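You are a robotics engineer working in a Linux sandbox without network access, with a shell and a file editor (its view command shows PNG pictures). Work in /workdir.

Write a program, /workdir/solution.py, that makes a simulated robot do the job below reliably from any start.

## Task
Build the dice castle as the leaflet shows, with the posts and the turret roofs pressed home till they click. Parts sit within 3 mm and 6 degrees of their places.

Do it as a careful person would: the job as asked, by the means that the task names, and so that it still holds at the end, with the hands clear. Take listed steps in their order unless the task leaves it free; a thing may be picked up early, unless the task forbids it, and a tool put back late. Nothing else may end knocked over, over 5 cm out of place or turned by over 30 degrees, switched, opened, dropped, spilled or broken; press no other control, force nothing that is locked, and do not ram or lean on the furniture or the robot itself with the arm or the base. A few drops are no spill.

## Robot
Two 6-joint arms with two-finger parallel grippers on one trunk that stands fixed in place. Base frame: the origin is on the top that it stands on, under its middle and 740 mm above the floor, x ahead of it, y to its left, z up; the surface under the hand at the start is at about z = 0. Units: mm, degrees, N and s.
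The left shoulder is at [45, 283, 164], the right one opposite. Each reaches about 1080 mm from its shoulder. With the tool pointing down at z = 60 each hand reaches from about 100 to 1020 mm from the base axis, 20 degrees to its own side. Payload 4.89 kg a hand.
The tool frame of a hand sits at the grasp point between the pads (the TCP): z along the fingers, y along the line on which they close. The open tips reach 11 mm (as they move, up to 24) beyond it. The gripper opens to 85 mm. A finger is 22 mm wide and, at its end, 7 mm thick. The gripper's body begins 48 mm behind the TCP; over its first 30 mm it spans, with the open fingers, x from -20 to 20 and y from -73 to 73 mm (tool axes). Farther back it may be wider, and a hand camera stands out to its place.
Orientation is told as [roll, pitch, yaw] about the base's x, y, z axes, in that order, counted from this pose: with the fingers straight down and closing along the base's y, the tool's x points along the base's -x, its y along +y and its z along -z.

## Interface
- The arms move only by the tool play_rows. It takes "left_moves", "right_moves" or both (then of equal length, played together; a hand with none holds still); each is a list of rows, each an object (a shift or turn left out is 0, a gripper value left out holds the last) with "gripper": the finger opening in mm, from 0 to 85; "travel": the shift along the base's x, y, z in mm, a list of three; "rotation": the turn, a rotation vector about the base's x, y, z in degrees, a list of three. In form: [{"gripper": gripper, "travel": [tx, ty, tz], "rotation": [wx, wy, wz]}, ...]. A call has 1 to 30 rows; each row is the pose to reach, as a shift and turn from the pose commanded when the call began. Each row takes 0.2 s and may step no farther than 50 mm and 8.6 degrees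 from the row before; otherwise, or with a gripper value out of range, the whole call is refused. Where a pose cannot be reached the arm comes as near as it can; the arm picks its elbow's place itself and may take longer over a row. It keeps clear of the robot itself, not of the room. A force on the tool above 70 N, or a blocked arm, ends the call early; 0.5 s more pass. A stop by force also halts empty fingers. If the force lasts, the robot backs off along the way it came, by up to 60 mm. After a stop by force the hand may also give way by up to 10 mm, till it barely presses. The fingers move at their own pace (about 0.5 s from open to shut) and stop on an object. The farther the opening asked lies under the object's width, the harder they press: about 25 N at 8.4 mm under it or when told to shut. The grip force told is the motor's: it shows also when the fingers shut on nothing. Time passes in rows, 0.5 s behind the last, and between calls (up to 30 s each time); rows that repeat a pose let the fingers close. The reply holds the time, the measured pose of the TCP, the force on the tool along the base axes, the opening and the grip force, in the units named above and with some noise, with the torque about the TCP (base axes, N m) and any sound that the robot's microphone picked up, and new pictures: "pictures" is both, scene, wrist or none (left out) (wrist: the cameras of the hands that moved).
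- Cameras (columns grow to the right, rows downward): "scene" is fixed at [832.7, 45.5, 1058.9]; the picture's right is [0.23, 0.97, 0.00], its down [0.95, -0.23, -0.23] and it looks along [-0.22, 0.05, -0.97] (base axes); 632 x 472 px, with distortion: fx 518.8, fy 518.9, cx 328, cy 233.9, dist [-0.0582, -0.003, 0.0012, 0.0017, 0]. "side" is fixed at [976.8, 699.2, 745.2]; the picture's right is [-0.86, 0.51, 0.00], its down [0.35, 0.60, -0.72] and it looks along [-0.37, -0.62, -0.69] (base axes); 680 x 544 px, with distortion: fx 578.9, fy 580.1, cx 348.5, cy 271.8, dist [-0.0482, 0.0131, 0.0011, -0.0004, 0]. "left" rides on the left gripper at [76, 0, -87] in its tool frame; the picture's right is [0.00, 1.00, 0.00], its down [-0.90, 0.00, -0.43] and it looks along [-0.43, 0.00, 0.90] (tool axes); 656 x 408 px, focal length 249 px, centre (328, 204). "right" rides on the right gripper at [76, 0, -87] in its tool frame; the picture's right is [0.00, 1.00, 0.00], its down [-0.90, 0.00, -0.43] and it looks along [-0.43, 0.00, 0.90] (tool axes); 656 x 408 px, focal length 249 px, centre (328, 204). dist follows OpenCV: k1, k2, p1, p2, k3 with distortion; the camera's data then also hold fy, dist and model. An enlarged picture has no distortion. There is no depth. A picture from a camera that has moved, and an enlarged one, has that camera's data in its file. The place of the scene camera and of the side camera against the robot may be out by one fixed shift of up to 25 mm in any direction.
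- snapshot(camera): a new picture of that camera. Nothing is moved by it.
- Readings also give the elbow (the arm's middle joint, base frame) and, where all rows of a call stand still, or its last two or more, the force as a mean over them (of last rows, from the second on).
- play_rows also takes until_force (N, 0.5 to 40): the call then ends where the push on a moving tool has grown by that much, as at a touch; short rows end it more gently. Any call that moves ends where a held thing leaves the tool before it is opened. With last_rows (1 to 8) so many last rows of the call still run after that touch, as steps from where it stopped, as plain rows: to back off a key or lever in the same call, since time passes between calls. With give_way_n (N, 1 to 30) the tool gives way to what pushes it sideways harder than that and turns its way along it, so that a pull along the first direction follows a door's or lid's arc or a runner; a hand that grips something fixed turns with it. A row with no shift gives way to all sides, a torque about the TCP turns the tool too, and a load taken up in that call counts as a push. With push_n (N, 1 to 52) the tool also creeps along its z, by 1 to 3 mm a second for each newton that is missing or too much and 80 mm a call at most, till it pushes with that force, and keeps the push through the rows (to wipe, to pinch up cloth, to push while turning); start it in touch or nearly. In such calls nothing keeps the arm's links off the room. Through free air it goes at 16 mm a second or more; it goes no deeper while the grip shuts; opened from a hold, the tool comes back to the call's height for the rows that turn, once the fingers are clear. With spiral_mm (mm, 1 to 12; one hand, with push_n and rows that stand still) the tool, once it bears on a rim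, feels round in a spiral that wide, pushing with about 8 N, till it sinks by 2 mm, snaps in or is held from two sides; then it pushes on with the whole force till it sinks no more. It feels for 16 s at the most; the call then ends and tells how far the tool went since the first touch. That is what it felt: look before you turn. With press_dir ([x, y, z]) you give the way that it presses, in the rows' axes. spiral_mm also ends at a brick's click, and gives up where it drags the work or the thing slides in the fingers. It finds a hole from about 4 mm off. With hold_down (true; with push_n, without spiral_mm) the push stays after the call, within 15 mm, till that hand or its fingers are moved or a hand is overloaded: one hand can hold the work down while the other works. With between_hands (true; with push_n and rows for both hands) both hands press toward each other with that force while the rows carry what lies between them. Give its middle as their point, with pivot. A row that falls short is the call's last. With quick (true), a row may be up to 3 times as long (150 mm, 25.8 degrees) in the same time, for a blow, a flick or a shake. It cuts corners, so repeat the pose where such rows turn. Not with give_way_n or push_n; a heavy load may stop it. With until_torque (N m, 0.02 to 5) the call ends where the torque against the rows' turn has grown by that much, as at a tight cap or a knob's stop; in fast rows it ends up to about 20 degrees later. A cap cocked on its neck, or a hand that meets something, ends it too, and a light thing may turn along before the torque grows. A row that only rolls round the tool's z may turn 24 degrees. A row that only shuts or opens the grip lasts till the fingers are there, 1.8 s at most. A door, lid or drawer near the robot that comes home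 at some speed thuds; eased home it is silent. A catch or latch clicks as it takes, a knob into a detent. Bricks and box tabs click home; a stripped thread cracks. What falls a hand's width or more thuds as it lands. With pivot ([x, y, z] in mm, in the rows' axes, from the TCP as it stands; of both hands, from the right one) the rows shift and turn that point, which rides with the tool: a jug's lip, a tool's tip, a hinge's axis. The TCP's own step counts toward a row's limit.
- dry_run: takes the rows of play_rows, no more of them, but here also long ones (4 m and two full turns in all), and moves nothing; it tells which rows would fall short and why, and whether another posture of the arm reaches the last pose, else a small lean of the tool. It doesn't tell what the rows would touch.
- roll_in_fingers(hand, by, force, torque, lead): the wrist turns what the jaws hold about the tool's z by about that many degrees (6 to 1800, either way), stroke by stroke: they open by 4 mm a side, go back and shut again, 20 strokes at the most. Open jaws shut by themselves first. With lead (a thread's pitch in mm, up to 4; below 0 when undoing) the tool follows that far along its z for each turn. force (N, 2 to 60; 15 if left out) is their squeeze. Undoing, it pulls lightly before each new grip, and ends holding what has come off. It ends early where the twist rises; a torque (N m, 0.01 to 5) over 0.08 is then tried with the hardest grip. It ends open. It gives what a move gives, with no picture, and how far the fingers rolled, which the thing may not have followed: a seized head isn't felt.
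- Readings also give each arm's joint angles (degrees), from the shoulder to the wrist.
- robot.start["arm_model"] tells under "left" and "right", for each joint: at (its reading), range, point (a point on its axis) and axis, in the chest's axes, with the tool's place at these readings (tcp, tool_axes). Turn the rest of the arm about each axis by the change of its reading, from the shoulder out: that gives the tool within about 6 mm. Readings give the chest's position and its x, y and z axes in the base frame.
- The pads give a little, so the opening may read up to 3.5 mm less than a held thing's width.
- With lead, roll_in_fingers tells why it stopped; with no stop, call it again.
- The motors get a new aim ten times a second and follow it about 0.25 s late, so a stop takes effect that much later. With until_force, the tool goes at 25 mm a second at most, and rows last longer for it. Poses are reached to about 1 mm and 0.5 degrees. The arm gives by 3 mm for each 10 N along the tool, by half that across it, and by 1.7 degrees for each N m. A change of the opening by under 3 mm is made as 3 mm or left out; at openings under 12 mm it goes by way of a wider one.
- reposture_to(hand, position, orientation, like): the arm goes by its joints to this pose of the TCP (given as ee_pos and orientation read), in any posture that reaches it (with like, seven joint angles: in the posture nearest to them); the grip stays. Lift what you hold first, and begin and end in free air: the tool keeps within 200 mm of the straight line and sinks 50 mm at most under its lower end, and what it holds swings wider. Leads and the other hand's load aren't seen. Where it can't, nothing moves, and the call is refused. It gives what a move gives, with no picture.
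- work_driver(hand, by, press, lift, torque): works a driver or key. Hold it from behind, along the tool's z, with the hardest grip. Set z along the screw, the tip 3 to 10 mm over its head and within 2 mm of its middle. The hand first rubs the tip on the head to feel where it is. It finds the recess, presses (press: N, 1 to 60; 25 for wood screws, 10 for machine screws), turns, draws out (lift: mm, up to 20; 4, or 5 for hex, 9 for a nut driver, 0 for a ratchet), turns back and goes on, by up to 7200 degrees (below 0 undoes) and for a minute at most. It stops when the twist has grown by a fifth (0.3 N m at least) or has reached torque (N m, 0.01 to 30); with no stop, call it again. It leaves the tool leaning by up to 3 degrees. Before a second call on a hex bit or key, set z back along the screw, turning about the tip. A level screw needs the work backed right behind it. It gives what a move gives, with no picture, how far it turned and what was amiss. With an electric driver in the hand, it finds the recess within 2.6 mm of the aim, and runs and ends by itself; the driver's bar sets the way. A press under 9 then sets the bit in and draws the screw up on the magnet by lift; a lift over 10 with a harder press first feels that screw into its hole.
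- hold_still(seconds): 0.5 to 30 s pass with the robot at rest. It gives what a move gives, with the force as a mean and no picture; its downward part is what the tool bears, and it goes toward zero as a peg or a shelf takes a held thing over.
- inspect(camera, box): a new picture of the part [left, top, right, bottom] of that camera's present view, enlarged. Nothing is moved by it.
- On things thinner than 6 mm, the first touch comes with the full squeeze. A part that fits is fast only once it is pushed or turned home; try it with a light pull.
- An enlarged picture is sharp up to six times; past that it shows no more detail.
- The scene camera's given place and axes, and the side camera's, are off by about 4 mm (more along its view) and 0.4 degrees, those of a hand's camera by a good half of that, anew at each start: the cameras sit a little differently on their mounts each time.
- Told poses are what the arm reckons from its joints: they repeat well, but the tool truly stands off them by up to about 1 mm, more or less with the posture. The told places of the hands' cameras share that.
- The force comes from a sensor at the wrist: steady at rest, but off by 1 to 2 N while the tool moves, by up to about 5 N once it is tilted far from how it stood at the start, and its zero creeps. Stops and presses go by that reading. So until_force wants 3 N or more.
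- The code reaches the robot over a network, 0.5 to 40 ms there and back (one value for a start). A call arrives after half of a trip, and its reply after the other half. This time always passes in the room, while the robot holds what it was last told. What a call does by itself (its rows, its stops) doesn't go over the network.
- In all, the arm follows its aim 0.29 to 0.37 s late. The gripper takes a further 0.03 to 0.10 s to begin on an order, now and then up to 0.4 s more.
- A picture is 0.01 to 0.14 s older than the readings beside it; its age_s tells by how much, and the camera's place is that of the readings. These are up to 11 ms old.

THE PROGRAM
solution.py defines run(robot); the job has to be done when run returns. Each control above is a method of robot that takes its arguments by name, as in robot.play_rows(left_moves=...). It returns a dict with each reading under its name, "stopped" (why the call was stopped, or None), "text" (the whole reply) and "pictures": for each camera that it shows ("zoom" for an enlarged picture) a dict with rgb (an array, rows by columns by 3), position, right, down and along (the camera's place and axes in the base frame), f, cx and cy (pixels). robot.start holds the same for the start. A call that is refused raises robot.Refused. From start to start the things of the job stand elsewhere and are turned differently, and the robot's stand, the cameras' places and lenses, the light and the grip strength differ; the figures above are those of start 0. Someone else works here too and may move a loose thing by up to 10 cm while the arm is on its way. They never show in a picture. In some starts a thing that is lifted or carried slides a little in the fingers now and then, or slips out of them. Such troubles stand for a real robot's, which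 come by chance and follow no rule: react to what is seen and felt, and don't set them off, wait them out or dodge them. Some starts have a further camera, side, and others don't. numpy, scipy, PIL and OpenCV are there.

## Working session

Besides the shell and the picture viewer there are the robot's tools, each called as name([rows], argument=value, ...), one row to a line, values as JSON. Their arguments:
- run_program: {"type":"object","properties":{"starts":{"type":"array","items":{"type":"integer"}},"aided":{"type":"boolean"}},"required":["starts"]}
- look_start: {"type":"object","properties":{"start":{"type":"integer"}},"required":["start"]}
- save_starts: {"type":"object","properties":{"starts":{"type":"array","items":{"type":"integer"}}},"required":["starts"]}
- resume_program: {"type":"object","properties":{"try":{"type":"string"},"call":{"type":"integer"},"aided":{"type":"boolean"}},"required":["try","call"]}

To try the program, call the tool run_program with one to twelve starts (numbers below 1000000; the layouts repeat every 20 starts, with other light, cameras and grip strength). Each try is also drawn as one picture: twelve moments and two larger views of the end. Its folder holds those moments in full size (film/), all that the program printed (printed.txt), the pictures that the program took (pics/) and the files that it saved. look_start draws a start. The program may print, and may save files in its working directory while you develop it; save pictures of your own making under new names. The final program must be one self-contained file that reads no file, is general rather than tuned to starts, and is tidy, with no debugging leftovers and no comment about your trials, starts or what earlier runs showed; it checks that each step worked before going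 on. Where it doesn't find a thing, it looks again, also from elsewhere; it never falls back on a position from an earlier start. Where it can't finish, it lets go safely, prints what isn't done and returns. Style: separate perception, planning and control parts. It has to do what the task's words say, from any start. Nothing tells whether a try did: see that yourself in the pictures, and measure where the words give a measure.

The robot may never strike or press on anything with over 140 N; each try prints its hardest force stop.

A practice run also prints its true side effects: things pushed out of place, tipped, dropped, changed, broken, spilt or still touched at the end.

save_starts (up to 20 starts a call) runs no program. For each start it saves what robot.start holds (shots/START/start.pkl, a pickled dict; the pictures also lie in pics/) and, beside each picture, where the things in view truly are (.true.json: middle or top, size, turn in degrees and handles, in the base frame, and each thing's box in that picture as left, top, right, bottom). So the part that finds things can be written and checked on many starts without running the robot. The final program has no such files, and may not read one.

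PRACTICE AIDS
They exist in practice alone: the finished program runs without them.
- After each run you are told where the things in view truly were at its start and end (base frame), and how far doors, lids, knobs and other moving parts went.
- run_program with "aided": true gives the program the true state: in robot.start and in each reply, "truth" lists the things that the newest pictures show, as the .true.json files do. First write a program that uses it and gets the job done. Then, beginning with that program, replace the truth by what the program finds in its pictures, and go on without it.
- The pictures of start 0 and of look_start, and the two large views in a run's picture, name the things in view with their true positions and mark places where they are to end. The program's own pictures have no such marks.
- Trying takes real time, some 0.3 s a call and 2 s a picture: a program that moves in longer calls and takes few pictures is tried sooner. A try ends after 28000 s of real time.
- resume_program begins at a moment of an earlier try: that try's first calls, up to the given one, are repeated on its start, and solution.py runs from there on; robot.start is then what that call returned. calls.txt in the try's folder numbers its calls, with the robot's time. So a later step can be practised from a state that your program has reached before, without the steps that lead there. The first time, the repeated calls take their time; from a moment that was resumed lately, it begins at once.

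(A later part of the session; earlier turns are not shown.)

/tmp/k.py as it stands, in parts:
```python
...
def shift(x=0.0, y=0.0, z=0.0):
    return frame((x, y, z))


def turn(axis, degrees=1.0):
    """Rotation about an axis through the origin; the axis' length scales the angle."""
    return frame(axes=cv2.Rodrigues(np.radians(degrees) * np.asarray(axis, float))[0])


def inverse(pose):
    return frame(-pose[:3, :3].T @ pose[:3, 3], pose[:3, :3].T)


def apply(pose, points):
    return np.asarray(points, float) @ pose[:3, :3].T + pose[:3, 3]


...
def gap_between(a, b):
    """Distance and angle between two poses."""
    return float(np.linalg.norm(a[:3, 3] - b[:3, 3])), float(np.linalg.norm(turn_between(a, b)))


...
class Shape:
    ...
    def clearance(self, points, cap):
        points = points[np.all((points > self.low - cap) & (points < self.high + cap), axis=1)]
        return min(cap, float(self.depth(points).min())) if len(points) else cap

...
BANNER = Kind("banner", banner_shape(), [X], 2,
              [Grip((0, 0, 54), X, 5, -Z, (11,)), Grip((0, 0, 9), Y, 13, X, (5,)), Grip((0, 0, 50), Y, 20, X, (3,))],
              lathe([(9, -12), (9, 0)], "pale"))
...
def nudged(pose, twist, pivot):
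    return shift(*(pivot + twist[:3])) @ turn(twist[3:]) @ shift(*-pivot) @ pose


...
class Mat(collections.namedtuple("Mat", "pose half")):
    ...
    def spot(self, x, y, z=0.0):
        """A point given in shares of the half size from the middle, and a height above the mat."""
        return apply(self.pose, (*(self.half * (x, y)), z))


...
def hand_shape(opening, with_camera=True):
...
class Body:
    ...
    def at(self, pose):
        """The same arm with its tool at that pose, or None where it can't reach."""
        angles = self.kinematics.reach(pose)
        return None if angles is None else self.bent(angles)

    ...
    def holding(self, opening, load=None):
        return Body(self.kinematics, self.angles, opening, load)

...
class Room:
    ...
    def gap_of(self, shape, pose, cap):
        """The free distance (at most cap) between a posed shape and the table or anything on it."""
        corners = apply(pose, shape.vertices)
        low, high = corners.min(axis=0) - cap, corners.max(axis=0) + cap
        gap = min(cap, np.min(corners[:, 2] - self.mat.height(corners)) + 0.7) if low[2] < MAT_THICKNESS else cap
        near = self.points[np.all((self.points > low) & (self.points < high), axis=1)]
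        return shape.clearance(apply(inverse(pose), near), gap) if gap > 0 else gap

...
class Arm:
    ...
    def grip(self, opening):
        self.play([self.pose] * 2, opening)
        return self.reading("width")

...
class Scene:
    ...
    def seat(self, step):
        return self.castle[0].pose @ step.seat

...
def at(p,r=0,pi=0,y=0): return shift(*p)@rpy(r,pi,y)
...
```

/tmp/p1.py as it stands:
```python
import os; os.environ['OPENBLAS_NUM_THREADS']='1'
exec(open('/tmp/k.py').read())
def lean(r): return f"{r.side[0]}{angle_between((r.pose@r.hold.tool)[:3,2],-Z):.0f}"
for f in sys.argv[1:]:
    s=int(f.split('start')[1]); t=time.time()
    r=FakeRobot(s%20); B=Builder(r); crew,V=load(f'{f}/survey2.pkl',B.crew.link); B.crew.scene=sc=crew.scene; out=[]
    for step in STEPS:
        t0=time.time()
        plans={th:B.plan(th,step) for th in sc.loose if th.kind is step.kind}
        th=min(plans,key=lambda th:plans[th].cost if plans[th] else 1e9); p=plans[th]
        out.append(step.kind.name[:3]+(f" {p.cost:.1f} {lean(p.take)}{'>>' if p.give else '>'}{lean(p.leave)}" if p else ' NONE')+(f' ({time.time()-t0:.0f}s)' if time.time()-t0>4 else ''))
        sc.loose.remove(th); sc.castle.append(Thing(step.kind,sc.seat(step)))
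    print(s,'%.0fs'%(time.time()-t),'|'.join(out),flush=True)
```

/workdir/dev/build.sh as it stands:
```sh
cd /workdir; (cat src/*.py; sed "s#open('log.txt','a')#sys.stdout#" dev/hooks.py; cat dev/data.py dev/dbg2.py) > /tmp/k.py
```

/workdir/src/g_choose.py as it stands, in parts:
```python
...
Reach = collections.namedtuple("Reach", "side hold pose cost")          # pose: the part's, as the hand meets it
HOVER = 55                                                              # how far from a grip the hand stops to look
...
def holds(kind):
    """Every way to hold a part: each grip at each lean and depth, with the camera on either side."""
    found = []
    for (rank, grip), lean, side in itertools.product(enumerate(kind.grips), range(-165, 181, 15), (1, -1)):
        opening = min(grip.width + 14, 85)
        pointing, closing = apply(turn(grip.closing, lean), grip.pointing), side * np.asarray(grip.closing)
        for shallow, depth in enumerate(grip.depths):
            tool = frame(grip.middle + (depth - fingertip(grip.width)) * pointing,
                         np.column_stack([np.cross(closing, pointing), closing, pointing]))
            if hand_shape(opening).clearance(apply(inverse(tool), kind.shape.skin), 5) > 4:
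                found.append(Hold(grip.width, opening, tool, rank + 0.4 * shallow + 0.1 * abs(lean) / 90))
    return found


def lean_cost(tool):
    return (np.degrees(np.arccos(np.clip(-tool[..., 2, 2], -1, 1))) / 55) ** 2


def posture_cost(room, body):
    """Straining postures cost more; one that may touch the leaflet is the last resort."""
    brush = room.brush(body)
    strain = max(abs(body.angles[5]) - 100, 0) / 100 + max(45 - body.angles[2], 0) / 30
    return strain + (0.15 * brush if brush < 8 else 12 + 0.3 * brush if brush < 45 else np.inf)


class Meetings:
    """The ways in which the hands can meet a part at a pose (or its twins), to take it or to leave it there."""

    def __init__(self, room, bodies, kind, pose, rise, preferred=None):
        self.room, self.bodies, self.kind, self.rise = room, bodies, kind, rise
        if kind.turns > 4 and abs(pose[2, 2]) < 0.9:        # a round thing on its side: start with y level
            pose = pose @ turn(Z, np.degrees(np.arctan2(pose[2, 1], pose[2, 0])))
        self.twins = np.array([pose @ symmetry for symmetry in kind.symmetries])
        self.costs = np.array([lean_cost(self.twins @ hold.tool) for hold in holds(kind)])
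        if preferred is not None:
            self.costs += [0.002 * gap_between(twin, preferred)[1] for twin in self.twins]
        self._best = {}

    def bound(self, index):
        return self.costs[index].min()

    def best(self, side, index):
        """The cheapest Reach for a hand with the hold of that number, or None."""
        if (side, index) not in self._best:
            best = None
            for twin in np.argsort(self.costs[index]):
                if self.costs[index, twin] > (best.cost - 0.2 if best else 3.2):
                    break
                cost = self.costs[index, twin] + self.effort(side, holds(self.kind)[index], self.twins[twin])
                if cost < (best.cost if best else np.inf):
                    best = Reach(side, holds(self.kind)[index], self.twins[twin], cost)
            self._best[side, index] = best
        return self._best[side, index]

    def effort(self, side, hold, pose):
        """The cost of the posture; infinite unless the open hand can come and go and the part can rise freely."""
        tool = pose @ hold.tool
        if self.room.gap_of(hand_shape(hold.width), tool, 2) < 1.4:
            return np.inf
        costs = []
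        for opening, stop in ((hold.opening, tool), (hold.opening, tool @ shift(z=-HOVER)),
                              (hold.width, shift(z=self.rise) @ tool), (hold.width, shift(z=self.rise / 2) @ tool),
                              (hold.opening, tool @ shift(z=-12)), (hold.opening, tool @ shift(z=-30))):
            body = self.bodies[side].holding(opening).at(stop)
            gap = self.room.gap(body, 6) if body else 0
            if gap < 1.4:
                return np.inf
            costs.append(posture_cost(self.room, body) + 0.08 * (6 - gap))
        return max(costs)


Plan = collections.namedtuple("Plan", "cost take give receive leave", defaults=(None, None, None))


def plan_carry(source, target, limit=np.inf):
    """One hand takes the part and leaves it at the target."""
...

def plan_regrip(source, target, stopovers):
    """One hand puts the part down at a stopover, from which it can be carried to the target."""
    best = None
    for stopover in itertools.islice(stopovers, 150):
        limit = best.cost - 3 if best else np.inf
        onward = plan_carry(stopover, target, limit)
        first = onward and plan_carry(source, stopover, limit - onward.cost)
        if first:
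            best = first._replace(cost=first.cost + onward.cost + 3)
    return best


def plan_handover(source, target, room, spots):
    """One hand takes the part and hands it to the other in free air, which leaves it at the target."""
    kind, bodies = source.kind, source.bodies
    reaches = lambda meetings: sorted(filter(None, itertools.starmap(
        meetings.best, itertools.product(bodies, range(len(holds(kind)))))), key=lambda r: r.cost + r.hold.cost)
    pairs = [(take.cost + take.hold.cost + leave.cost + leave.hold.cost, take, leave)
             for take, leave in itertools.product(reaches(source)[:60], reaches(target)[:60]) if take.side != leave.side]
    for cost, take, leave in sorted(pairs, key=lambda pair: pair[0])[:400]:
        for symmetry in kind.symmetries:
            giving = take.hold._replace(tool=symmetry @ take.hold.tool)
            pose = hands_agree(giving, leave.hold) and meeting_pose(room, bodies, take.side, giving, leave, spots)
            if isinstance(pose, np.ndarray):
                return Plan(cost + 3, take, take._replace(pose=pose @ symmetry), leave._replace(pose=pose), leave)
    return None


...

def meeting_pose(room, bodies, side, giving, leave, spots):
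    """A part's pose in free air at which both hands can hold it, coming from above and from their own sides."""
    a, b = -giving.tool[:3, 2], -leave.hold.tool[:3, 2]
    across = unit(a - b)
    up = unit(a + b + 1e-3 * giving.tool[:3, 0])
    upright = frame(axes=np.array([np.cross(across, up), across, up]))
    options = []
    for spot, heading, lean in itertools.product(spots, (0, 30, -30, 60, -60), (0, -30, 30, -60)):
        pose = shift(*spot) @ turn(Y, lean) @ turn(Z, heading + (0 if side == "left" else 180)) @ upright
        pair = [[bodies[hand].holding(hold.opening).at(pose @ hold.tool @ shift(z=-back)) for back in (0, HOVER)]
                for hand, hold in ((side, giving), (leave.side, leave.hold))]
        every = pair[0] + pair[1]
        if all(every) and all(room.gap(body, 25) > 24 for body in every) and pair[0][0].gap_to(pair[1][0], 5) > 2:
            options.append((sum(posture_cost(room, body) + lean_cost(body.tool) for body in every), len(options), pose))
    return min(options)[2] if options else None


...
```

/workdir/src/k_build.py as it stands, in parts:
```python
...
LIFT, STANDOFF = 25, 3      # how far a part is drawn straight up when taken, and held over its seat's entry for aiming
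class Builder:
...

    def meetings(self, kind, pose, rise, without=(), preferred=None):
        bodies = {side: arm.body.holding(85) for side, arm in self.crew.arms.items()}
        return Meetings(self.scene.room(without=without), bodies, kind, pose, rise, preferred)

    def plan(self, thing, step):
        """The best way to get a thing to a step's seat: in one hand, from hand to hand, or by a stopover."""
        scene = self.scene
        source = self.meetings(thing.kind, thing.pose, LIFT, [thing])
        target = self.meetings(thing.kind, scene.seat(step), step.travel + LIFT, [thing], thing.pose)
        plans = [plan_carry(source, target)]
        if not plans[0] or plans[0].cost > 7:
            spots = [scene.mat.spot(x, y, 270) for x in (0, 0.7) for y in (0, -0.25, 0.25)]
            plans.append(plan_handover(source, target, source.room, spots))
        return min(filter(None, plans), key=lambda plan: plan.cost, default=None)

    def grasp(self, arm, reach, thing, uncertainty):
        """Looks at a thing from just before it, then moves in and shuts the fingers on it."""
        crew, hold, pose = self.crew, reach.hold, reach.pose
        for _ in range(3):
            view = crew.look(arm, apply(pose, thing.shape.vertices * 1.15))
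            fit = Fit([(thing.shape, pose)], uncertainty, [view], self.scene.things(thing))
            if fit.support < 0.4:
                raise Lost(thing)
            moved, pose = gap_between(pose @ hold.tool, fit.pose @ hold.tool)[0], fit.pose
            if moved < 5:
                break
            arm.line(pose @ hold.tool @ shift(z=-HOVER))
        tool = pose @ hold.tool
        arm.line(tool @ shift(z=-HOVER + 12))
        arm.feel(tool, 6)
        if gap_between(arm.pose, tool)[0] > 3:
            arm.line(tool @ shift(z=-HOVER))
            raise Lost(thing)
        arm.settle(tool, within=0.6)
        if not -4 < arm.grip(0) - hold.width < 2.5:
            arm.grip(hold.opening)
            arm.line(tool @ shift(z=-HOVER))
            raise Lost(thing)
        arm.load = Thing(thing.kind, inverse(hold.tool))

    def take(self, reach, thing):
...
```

```bash
cd /workdir; python3 - <<'EOF'
p='src/g_choose.py'; s=open(p).read()
s=s.replace("opening = min(grip.width + 14, 85)","opening = int(np.clip(grip.width + 14, 28, 85))")
a=s.index("class Meetings:"); b=s.index("Plan = collections")
s=s[:a]+'''class Meetings:
    """The ways in which the hands can meet a part at a pose (or its twins), to take it or to leave it there.

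    Swivels are the turns about the vertical that the closing fingers may give a part that is taken.
    """

    def __init__(self, room, bodies, kind, pose, rise, swivels=(0,), preferred=None):
        self.room, self.bodies, self.kind, self.pose, self.rise = room, bodies, kind, pose, rise
        twins = [pose @ symmetry for symmetry in kind.symmetries]
        if kind.turns > 4 and abs(pose[2, 2]) < 0.9:        # a round thing on its side is held with y level
            twins = [pose @ turn(Z, np.degrees(np.arctan2(pose[2, 1], pose[2, 0])) + half) for half in (0, 180)]
        centre = apply(pose, kind.shape.centre)
        self.poses = np.array([nudged(twin, np.array([0, 0, 0, 0, 0, angle]), centre)
                               for angle in swivels for twin in twins])
        self.swivels = np.repeat(swivels, len(twins))
        self.costs = np.array([lean_cost(self.poses @ hold.tool) for hold in holds(kind)])
        self.costs += (self.swivels != 0) * 1.5 + np.abs(self.swivels) / 30
        if preferred is not None:
            self.costs += [0.002 * gap_between(twin, preferred)[1] for twin in self.poses]
        self._best = {}

    def bound(self, index):
        return self.costs[index].min()

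    def best(self, side, index):
        """The cheapest Reach for a hand with the hold of that number, or None."""
        if (side, index) not in self._best:
            best, hold = None, holds(self.kind)[index]
            for twin in np.argsort(self.costs[index]):
                if best and self.costs[index, twin] > best.cost - 0.2:
                    break
                tool = self.poses[twin] @ hold.tool
                if tool[2, 2] < 0.1 and not (self.swivels[twin] and self._fouls(hold, tool)):
                    cost = self.costs[index, twin] + self.effort(side, hold, tool)
                    best = Reach(side, hold, self.poses[twin], cost) if cost < (best.cost if best else np.inf) else best
            self._best[side, index] = best
        return self._best[side, index]

    def _fouls(self, hold, tool):
        return hand_shape(hold.opening).clearance(apply(inverse(tool) @ self.pose, self.kind.shape.skin), 4) < 3

    def effort(self, side, hold, tool):
        """The cost of the posture; infinite unless the open hand can come and go and the part can rise freely."""
        if self.room.gap_of(hand_shape(hold.width), tool, 2) < 1.4:
            return np.inf
        costs = []
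        for opening, stop in ((hold.opening, tool), (hold.opening, tool @ shift(z=-HOVER)),
                              (hold.width, shift(z=self.rise) @ tool), (hold.width, shift(z=self.rise / 2) @ tool),
                              (hold.opening, tool @ shift(z=-12)), (hold.opening, tool @ shift(z=-30))):
            body = self.bodies[side].holding(opening).at(stop)
            gap = self.room.gap(body, 6) if body else 0
            if gap < 1.4:
                return np.inf
            costs.append(posture_cost(self.room, body) + 0.08 * (6 - gap))
        return max(costs)


'''+s[b:]
s=s.replace('''Plan = collections.namedtuple("Plan", "cost take give receive leave", defaults=(None, None, None))
''','''Plan = collections.namedtuple("Plan", "cost take give receive leave stops_over", defaults=(None, None, None, False))
''')
a=s.index("def plan_regrip"); b=s.index("def plan_handover")
s=s[:a]+'''def plan_regrip(source, target, limit):
    """One hand puts the part down on a free spot of the mat, from which it can be carried to the target."""
    best = None
    for pose in itertools.islice(stopovers(source.kind, source.pose, source.room), 48):
        stopover = Meetings(source.room, source.bodies, source.kind, pose, source.rise)
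        first = plan_carry(source, stopover, limit - 4)
        onward = first and plan_carry(stopover, target, limit - 4 - first.cost)
        if onward:
            best = first._replace(cost=first.cost + onward.cost + 4, stops_over=True)
            limit = best.cost - 1
    return best


def stopovers(kind, pose, room):
    """Poses on free spots of the mat, the nearest first, in which a part rests as it does now, or upright."""
    rests = [rest for rest, shape in kind.rests if shape is kind.shape]
    likeness = lambda rest: max((pose @ symmetry)[2, :3] @ rest[2, :3] for symmetry in kind.symmetries)
    rests = [max(rests, key=likeness)] + [rest for rest in rests if rest[2, 2] > 0.99 > likeness(rest)]
    spots = [room.mat.spot(x, y) for x in (-0.4, 0, 0.4) for y in np.linspace(-0.75, 0.75, 11)]
    freedom = np.minimum(room.tree.query(spots)[0] - kind.shape.radius, 60)
    merits = freedom - 0.1 * np.linalg.norm(spots - pose[:3, 3], axis=1)
    for index, rest, heading in itertools.product(np.argsort(-merits), rests, range(0, 360, 45)):
        if freedom[index] > 12:
            rest = turn(Z, heading) @ rest
            x, y, _ = apply(rest, kind.shape.centre)
            yield shift(*spots[index] - (x, y, apply(rest, kind.shape.vertices)[:, 2].min())) @ rest


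'''+s[b:]
open(p,'w').write(s)
p='src/k_build.py'; s=open(p).read()
a=s.index("    def meetings("); b=s.index("    def grasp(")
s=s[:a]+'''    def plan(self, thing, step):
        """The best way to get a thing to a step's seat: in one hand, from hand to hand, or by a stopover."""
        scene, kind = self.scene, thing.kind
        room, bodies = scene.room(without=[thing]), {side: arm.body.holding(85) for side, arm in self.crew.arms.items()}
        swivels = (0, 25, -25, 45, -45) if thing.stands and kind is BANNER else (0,) if thing.stands else (0, 15, -15)
        source = Meetings(room, bodies, kind, thing.pose, LIFT, swivels)
        target = Meetings(room, bodies, kind, scene.seat(step), step.travel + LIFT, preferred=thing.pose)
        cost = lambda plan: plan.cost if plan else np.inf
        best = plan_carry(source, target)
        if cost(best) > 7:
            best = min(best, plan_handover(source, target), key=cost)
        if cost(best) > 9 and not thing.stands:
            best = min(best, plan_regrip(source, target, cost(best)), key=cost)
        return best

'''+s[b:]
open(p,'w').write(s)
p='src/g_choose.py'; s=open(p).read()
s=s.replace("def plan_handover(source, target, room, spots):","def plan_handover(source, target):")
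s=s.replace("meeting_pose(room, bodies, take.side, giving, leave, spots)","meeting_pose(source.room, bodies, take.side, giving, leave)")
s=s.replace("def meeting_pose(room, bodies, side, giving, leave, spots):","def meeting_pose(room, bodies, side, giving, leave):")
s=s.replace('''    options = []
    for spot, heading, lean''','''    options, spots = [], [room.mat.spot(x, y, 270) for x in (0, 0.7) for y in (0, -0.25, 0.25)]
    for spot, heading, lean''')
open(p,'w').write(s)
EOF
sed -i "s/{'>>' if p.give else '>'}/{'>>' if p.give else '_' if p.stops_over else '>'}/" /tmp/p1.py
sed -i 's/out.append(step.kind.name\[:3\]/(not p or p.cost>1.5) and out.append(step.kind.name[:3]/' /tmp/p1.py
sh dev/build.sh; ls -d runs/008* runs/009* | xargs -n 6 -P 2 python3 /tmp/p1.py
```

```text
0 48s ram 5.7 r7_r0|ora 29.3 l17>>r0|roo 6.9 r40>r75 (18s)|roo 4.4 r24>r90|roo NONE (13s)|ban 4.4 r29>r30
2 69s ora NONE|roo 4.6 r40>r75 (19s)|roo 8.4 r5_r4 (17s)|roo NONE (15s)|ban 3.3 r29>r30
11 65s ram NONE|ora 5.7 l18>>r0|rin 4.2 r1>>l30 (4s)|roo 7.9 r4_r4 (24s)|roo 4.6 r23>r90|roo 31.6 l8_l11 (14s)
31 45s ora 19.5 l19>>r0|roo 3.6 l40>l75 (17s)|roo 4.6 r26>r90|roo 31.7 r4_r4 (14s)
4 51s ora 27.7 l15>>r0 (6s)|rin NONE|roo 4.6 l38>l60 (13s)|roo 4.6 r25>r90 (5s)|roo 31.9 l4_l4 (13s)
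13 63s ora 6.0 l41>>r0|roo 9.0 r5_r4 (24s)|roo 4.5 r25>r90 (5s)|roo 31.8 r20_r19 (12s)|ban 3.7 r29>r30
6 45s roo 8.7 r4_r4 (17s)|roo 8.8 r6_r4 (9s)|roo NONE
5 66s roo 8.0 r4_r4 (15s)|roo 8.3 r10_r11 (8s)
7 76s ora 4.8 l17>>r0|roo 8.0 r4_r4 (25s)|roo 7.9 r5_r4 (15s)|roo 7.0 l25>l90
16 57s roo 8.2 l10_l11 (26s)|roo 4.6 r26>r90|roo 8.9 l4_l4 (10s)
19 40s roo 4.5 r40>r75 (14s)|roo 8.2 r5_r4 (10s)|roo NONE
9 84s ora 20.9 l4>>r0|roo 8.7 r5_r4 (28s)|roo 8.3 r4_r4 (16s)|roo 33.2 r6_r4 (15s)
```

```bash
cd /workdir; ls; ls src dev; wc -l src/*.py dev/*.py; cat src/a_geometry.py src/b_shapes.py src/c_kit.py
```

```text
dev
m1.png
m2.png
pics
runs
shots
solution.py
src
start0
tools_montage.py
dev:
build.sh
data.py
dbg.py
dbg2.py
e1.py
e2.py
e3.py
e4.py
hooks.py
kin.py
kitp.py
leaflets.pkl
lib0.py
lib1.py
mk.sh
r1.py
rect.py

src:
a_geometry.py
b_shapes.py
c_kit.py
d_fit.py
e_find.py
f_plan.py
g_choose.py
h_control.py
i_job.py
j_survey.py
k_build.py
    84 src/a_geometry.py
   122 src/b_shapes.py
   158 src/c_kit.py
   293 src/d_fit.py
   313 src/e_find.py
   237 src/f_plan.py
   202 src/g_choose.py
   161 src/h_control.py
   120 src/i_job.py
   116 src/j_survey.py
   172 src/k_build.py
    10 dev/data.py
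    34 dev/dbg.py
    95 dev/dbg2.py
    20 dev/e1.py
    28 dev/e2.py
    35 dev/e3.py
    19 dev/e4.py
    35 dev/hooks.py
    54 dev/kin.py
    42 dev/kitp.py
    50 dev/lib0.py
    54 dev/lib1.py
    16 dev/r1.py
    15 dev/rect.py
  2485 total
"""Builds the dice castle with two arms and their hand cameras.

Parts of this file: geometry, the kit's shapes, perception, planning, control, the job.
Poses are 4x4 matrices in the robot's base frame; units are mm, degrees, N and s.
"""
import collections
import functools
import itertools

import cv2
import numpy as np
from scipy import ndimage
from scipy.optimize import least_squares, linear_sum_assignment
from scipy.spatial import ConvexHull, cKDTree
from scipy.spatial.distance import cdist
from scipy.spatial.transform import Rotation


# ======================================================================================
# Geometry
# ======================================================================================

X, Y, Z = np.eye(3)


def frame(position=(0, 0, 0), axes=None):
    pose = np.eye(4)
    pose[:3, 3] = position
    if axes is not None:
        pose[:3, :3] = axes
    return pose


def shift(x=0.0, y=0.0, z=0.0):
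    return frame((x, y, z))


def turn(axis, degrees=1.0):
    """Rotation about an axis through the origin; the axis' length scales the angle."""
    return frame(axes=cv2.Rodrigues(np.radians(degrees) * np.asarray(axis, float))[0])


def inverse(pose):
    return frame(-pose[:3, :3].T @ pose[:3, 3], pose[:3, :3].T)


def apply(pose, points):
    return np.asarray(points, float) @ pose[:3, :3].T + pose[:3, 3]


def unit(vector):
    vector = np.asarray(vector, float)
    return vector / np.maximum(np.linalg.norm(vector, axis=-1, keepdims=True), 1e-12)


def turn_between(start, end):
    """Rotation vector (degrees, base axes) that takes one pose's axes to another's."""
    return Rotation.from_matrix(end[:3, :3] @ start[:3, :3].T).as_rotvec(degrees=True)


def angle_between(a, b):
    return float(np.degrees(np.arccos(np.clip(unit(a) @ unit(b), -1, 1))))


def gap_between(a, b):
    """Distance and angle between two poses."""
    return float(np.linalg.norm(a[:3, 3] - b[:3, 3])), float(np.linalg.norm(turn_between(a, b)))


def blend(start, end, share):
    pose = turn(turn_between(start, end), share) @ start
    pose[:3, 3] = start[:3, 3] + share * (end[:3, 3] - start[:3, 3])
    return pose


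def align(source, target):
    """The smallest rotation that takes one direction to another."""
    axis = np.cross(source, target)
    if np.linalg.norm(axis) < 1e-9:
        axis = np.cross(source, X if abs(unit(source)[0]) < 0.9 else Y)
    return turn(unit(axis), angle_between(source, target))


HAND_DOWN = turn(Y, 180)


# ======================================================================================
# Shapes: unions of convex solids
# ======================================================================================

class Solid:
    """A convex piece of one colour."""

    def __init__(self, points, paint):
        hull = ConvexHull(points)
        self.paint = paint
        self.points, self.triangles = hull.points, hull.simplices
        self.vertices = hull.points[hull.vertices]
        self.planes = np.unique(np.round(hull.equations, 5), axis=0)
        self.edges = []
        for i, (corners, neighbours) in enumerate(zip(hull.simplices, hull.neighbors)):
            for k, j in enumerate(neighbours):
                normals = hull.equations[[i, j], :3]
                if j > i and normals[0] @ normals[1] < 0.9999:
                    self.edges.append((*hull.points[np.delete(corners, k)], *normals))


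def box(xs, ys, zs, paint="grey"):
    return Solid(np.array(list(itertools.product(xs, ys, zs)), float), paint)


def slab(outline, ys, paint):
    """An outline of (x, z) points drawn out along y."""
    return Solid(np.array([(x, y, z) for x, z in outline for y in ys], float), paint)


def circle(radius, x=0.0, y=0.0, z=0.0, sides=32):
    angle = np.arange(sides) * 2 * np.pi / sides
    return np.column_stack([x + radius * np.cos(angle), y + radius * np.sin(angle), np.full(sides, z)])


def square(half, x=0.0, y=0.0, z=0.0):
    return np.array([(x + i * half, y + j * half, z) for i, j in ((1, 1), (-1, 1), (-1, -1), (1, -1))])


def lathe(profile, paint="grey", x=0.0, y=0.0, sides=32):
    """A round solid from (radius, z) points."""
    return Solid(np.vstack([circle(radius, x, y, z, sides) for radius, z in profile]), paint)


Edges = collections.namedtuple("Edges", "point along left right inward rounded paint")


class Shape:
    """A thing's solids, the outlines of its holes, and points sampled on its edges and skin."""

    EDGE_STEP = 1.5

    def __init__(self, solids, holes=(), skin_step=4.0):
        self.solids = solids
        self.vertices = np.vstack([solid.vertices for solid in solids])
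        self.low, self.high = self.vertices.min(axis=0), self.vertices.max(axis=0)
        self.centre = (self.low + self.high) / 2
        self.radius = float(np.linalg.norm(self.vertices - self.centre, axis=1).max())
        self.planes = np.vstack([solid.planes for solid in solids])
        self.first_plane = np.cumsum([0] + [len(solid.planes) for solid in solids[:-1]])
        self.holes, self.skin_step = holes, skin_step

    def depth(self, points):
        """How far points lie outside (above 0) or inside (below 0); never more than the true distance."""
        heights = points @ self.planes[:, :3].T + self.planes[:, 3]
        return np.maximum.reduceat(heights, self.first_plane, axis=-1).min(axis=-1)

    def clearance(self, points, cap):
        points = points[np.all((points > self.low - cap) & (points < self.high + cap), axis=1)]
        return min(cap, float(self.depth(points).min())) if len(points) else cap

    def edges(self):
        lines = [(*edge, -unit(edge[2] + edge[3]), solid.paint) for solid in self.solids for edge in solid.edges]
        for loop in self.holes:
            lines += [(a, b, Z, -Z, unit((a + b) / 2 - loop.mean(axis=0)), self.solids[0].paint)
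                      for a, b in zip(loop, np.roll(loop, 1, axis=0))]
        rows, paints, carried = [], [], 0.0
        for a, b, left, right, inward, paint in lines:
            carried += np.linalg.norm(b - a) / self.EDGE_STEP
            count, carried = int(carried), carried % 1
            for share in (np.arange(count) + 0.5) / max(count, 1):
                rows.append((a + share * (b - a), unit(b - a), left, right, inward))
                paints.append(paint)
        point, along, left, right, inward = np.array(rows).transpose(1, 0, 2)
        rounded = np.sum(left * right, axis=1) > np.cos(np.radians(13))
        # An edge of one solid is no edge of the whole where other solids bury it or run flush with it.
        angle = (np.arange(36) + 0.27) * np.pi / 18
        ring = (np.cos(angle)[:, None, None] * inward + np.sin(angle)[:, None, None] * np.cross(along, inward))
        filled = sum(self.depth(point + 0.1 * probe) < 0 for probe in ring)
        is_hole = np.sum(left * right, axis=1) < -0.999
        keep = is_hole | np.where(rounded, filled < 20, (np.abs(filled - 18) > 1) & (filled < 35))
        return Edges(*(values[keep] for values in (point, along, left, right, inward, rounded, np.array(paints))))

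    def skin(self):
        points = [self.vertices]
        for solid in self.solids:
            for corners in solid.points[solid.triangles]:
                steps = int(np.ptp(corners, axis=0).max() / self.skin_step * 1.5) + 1
                i, j = np.triu_indices(steps + 1)
                points.append(np.column_stack([i, j - i, steps - j]) @ corners / steps)
        points = np.vstack(points)
        return points[np.unique(np.round(points / self.skin_step), axis=0, return_index=True)[1]]

    def hides(self, points, eye):
        """Which points (in the shape's frame) the shape covers, seen from the eye."""
        hidden = np.zeros(len(points), bool)
        rays = eye - points
        share = np.clip(np.sum((self.centre - points) * rays, axis=1) / np.sum(rays * rays, axis=1), 0, 1)
        near = np.linalg.norm(points + share[:, None] * rays - self.centre, axis=1) < self.radius + 1
        if near.any():
            normals = self.planes[:, :3].T.astype(np.float32)
            height = points[near].astype(np.float32) @ normals + (self.planes[:, 3] + 0.06).astype(np.float32)
            rate = rays[near].astype(np.float32) @ normals
            reach = -height / np.where(np.abs(rate) < 1e-6, np.float32(1e-6), rate)
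            enter = np.maximum.reduceat(np.where(rate <= -1e-6, reach, 0), self.first_plane, axis=1)
            leave = np.minimum.reduceat(np.where(rate > -1e-6, reach, 1), self.first_plane, axis=1)
            hidden[near] = np.any(np.maximum(enter, 0) < np.minimum(leave, 1), axis=1)
        return hidden


# ======================================================================================
# The kit: its parts, where the leaflet puts them, and how each can be held
# ======================================================================================
# A part's origin is the point that comes to rest on its seat; z is up, x is toward the tray.

CORNERS = [(-36, -36), (-36, 36), (36, -36), (36, 36)]
SOCKETS = [(133.6, -47.5, 9), (133.6, 47.5, 9)]
BASE_HEIGHT, POCKET_DEPTH, MAT_THICKNESS = 14, 10, 6
POST_HEIGHT, LOW_WALL, HIGH_WALL, TURRET_HEIGHT, STAND_HEIGHT = 112, 100, 111, 18, 62
LEAFLET_WIDTH, LEAFLET_LENGTH, LEAFLET_LEAN, LEAFLET_FOOT = 420, 300, 60, 7


def base_shape():
    heights = (-BASE_HEIGHT, 7)
    solids = [box((-50, 50), (-52, 52), (-BASE_HEIGHT, 0)), box((133.5, 138), (-52, 52), heights),
              box((50, 138), (-52, 52), (-BASE_HEIGHT, -9), "felt")]
    for x, y, z in SOCKETS:
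        solids += [box((50, 138), (y, np.sign(y) * 52), heights), lathe([(9, -BASE_HEIGHT), (9, z)], x=x, y=y)]
    return Shape(solids, [square(25.5)] + [square(5.2, *at) for at in CORNERS] + [circle(3.4, *at) for at in SOCKETS])


def post_shape():
    solids = [box((-4, 4), (-4, 4), (0, POST_HEIGHT)),
              Solid(np.vstack([square(5), square(5, z=-8.5), square(4, z=-10)]), "grey"),
              lathe([(3.7, POST_HEIGHT), (3.7, 114.5), (1.6, 120)])]
    grooves = ((2, 0), (2, POST_HEIGHT - 3.5), (2.9, POST_HEIGHT))
    rib = np.array([(x, y, z) for groove, z in grooves for x in (groove, 8) for y in (groove, 8)])
    return Shape(solids + [Solid(rib * (i, j, 1), "grey") for i in (-1, 1) for j in (-1, 1)])


def wall_shape(height, gate=0, prints=()):
    def sheet(left, right, foot, top):
        outline = [(x, z) for x in (-1.5, 1.5) for z in (foot or 2, top)] + [(x, foot) for x in (-0.5, 0.5)]
        return slab(outline, (left, right), "pale")
    legs = [sheet(side * 20, side * 31.5, 0, gate) for side in (-1, 1)] if gate else []
    marks = [Solid(np.array([(x, side * y, z) for x in (-1.7, 1.7) for side in (-1, 1) for y, z in outline]), paint)
             for paint, outline in prints]
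    return Shape([sheet(-31.5, 31.5, gate, height)] + legs + marks)


def baffle_shape(drop, paint):
    outlines = [[(-5, 0), (5, 0), (5, 11), (-5, 11)],
                [(-5, 0), (-2, 0), (-2, -10), (-4.2, -12.6), (-5, -12.6)],
                [(2, 0), (5, 0), (5, -drop - 3.3), (2, -drop - 1.9)],
                [(5, -drop), (5, -drop - 3.3), (38, -drop - 15.4), (38, -drop - 18.7)]]
    return Shape([slab(outline, (-27, 27), paint) for outline in outlines])


def ring_shape():
    solids = []
    for x, y in CORNERS:
        solids += [lathe([(11, 0), (11, TURRET_HEIGHT)], x=x, y=y),
                   lathe([(3.3, TURRET_HEIGHT), (3.3, 23), (2.4, 25)], x=x, y=y)]
    pieces = [((-36, 36), (0, 12))] + [((middle - 4, middle + 4), (12, 18)) for middle in (-16.2, 0, 16.2)]
    for across, (along, heights) in itertools.product(((-40.5, -31.5), (31.5, 40.5)), pieces):
        solids += [box(along, across, heights), box(across, along, heights)]
    return Shape(solids)


def banner_shape():
    flag = [(x, y, z) for x in (-2.5, 2.5) for y, z in ((0, 29.5), (10, 37), (-10, 37), (10, 61), (-10, 61))]
    return Shape([lathe([(3, 0), (3, -10.5), (2.2, -12)], "yellow"), lathe([(6.5, 0), (6.5, 15)], "yellow"),
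                  lathe([(2, 15), (2, 64)], "yellow"), Solid(np.array(flag, float), "blue")])


def on_leaflet(across, up):
    """Points of the leaflet's leaning board, from the table under the middle of its lower edge."""
    lean = np.radians(LEAFLET_LEAN)
    return np.multiply.outer(across, Y) + np.multiply.outer(up, (-np.cos(lean), 0, np.sin(lean))) + LEAFLET_FOOT * Z


def leaflet_shape():
    corners = on_leaflet(np.array([-0.5, -0.5, 0.5, 0.5]) * LEAFLET_WIDTH, np.array([0, 1, 0, 1]) * LEAFLET_LENGTH)
    return Shape([Solid(np.vstack([corners, corners - 3 * X]), "paper")], skin_step=8)


# Where a part can be held: the middle between the pads, the line on which they close, the part's width there,
# the best direction for the fingers to point in, and how far the tips may reach beyond the middle (best first).
Grip = collections.namedtuple("Grip", "middle closing width pointing depths")


class Kind:
    """A sort of thing: its shape, the directions that can point down when it lies loose, the holder that it
    may stand in, how many turns about z leave it the same, and its grips (best first)."""

    def __init__(self, name, shape, lies, turns=1, grips=(), holder=None):
        self.name, self.shape, self.turns, self.grips = name, shape, turns, grips
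        self.paint, self.holder = shape.solids[0].paint, holder and Shape([holder])
        self.rests = [(align(unit(down), -Z), shape) for down in lies]
        if holder:
            self.rests.append((np.eye(4), Shape(shape.solids + [holder], shape.holes)))
        self.slender = bool(holder) and len(lies) == 1
        self.symmetries = [turn(Z, 360 * i / turns) for i in range(turns)]


def wall_kind(name, height, **features):
    grips = [Grip((0, 0, height - 10), X, 3, -Z, (10,)), Grip((0, 0, 45), Y, 63, X, (8, 0.6))]
    return Kind(name, wall_shape(height, **features), [X], 2, grips, box((-5, 5), (-36, 36), (0, 16), "pale"))


def baffle_kind(paint, drop):
    grips = [Grip((0, 0, 3), X, 10, -Z, (8,)), Grip((8, 0, -drop), Y, 54, -X, (6, 0)),
             Grip((28, 0, -drop - 12.4), unit((0.42, 0, 0.91)), 3, unit((-0.91, 0, 0.42)), (6,))]
    lies = [(-np.sin(angle), 0, -np.cos(angle)) for angle in np.radians([30, 45, 60, 74, 90, 180, 210, 235])]
    return Kind(paint + " baffle", baffle_shape(drop, paint), lies + [Y, -Y], 1, grips, STAND_PLATE)


STAND_PLATE = box((-1.5, 1.5), (-31.5, 31.5), (-STAND_HEIGHT, 0), "pale")
STAND = Kind("stand", Shape([STAND_PLATE]), [-Z], 2)
LEAFLET = Kind("leaflet", leaflet_shape(), [-Z])
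BASE = Kind("base", base_shape(), [-Z])
RAMP = Kind("ramp", Shape([slab([(25, 0), (25, 10), (-20, 40), (-25, 40), (-25, 0)], (-25, 25), "brown")]),
            [-Z, -X, Y, -Y, (30, 0, 45)], 1,
            [Grip((-8, 0, 22), Y, 50, -Z, (8, 3)), Grip((0, 0, 8), X, 50, -Z, (5,)), Grip((-20, 0, 20), Z, 40, X, (4,))])
POST = Kind("post", post_shape(), [X], 4, [Grip((0, 0, z), Y, 16, -Z, (12, 5)) for z in (100, 60)],
            box((-10, 10), (-10, 10), (-10, 0), "pale"))
GATE = wall_kind("gate wall", LOW_WALL, gate=36,
                 prints=[("blue", [(0, 54.5), (9, 66), (9, 83)]), ("grey", [(22, 36), (22, 42.5)])])
PLAIN = wall_kind("plain wall", LOW_WALL)
WINDOW = wall_kind("window wall", HIGH_WALL, prints=[("grey", [(6.5, 57), (6.5, 82), (4.6, 86.5), (0, 88.5)])])
ORANGE, YELLOW = baffle_kind("orange", 35.4), baffle_kind("yellow", 11.6)
RING = Kind("ring", ring_shape(), [-Z, Z], 4, [Grip((36, 0, 10), X, 9, -Z, (7,))])
ROOF = Kind("roof", Shape([lathe([(11, 0), (11, 10)], "red"), lathe([(12.5, 10), (1.2, 33)], "red")], [circle(3.5)]),
            [-Z, (23, 0, 11.3)], 24, [Grip((0, 0, 10), Y, 25, -Z, (7, 4))])
BANNER = Kind("banner", banner_shape(), [X], 2,
              [Grip((0, 0, 54), X, 5, -Z, (11,)), Grip((0, 0, 9), Y, 13, X, (5,)), Grip((0, 0, 50), Y, 20, X, (3,))],
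              lathe([(9, -12), (9, 0)], "pale"))
KIT = {BASE: 1, RAMP: 1, POST: 4, PLAIN: 1, GATE: 1, WINDOW: 2, ORANGE: 1, YELLOW: 1, RING: 1, ROOF: 4, BANNER: 2}


class Thing:
    stands = False      # whether it is in its holder

    def __init__(self, kind, pose, shape=None):
        self.kind, self.pose, self.shape = kind, pose, shape or kind.shape

    @property
    def centre(self):
        return apply(self.pose, self.shape.centre)

    def __iter__(self):
        return iter((self.shape, self.pose))


# A part's seat in the base's frame, how far it slides down from its first contact, and whether it clicks home.
Step = collections.namedtuple("Step", "kind seat travel clicks", defaults=(False,))
STEPS = [
    Step(RAMP, shift(z=-POCKET_DEPTH), POCKET_DEPTH),
    *(Step(POST, shift(x, y), 10, True) for x, y in CORNERS),
    Step(PLAIN, shift(-36), 120), Step(GATE, shift(36), 120),
    *(Step(WINDOW, shift(y=y) @ turn(Z, 90), 120) for y in (-36, 36)),
    Step(ORANGE, shift(36, 0, LOW_WALL) @ turn(Z, 180), 74), Step(YELLOW, shift(-36, 0, LOW_WALL), 50),
    Step(RING, shift(z=POST_HEIGHT), 8),
    *(Step(ROOF, shift(x, y, POST_HEIGHT + TURRET_HEIGHT), 7, True) for x, y in CORNERS),
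    *(Step(BANNER, shift(*socket), 12) for socket in SOCKETS),
]
```

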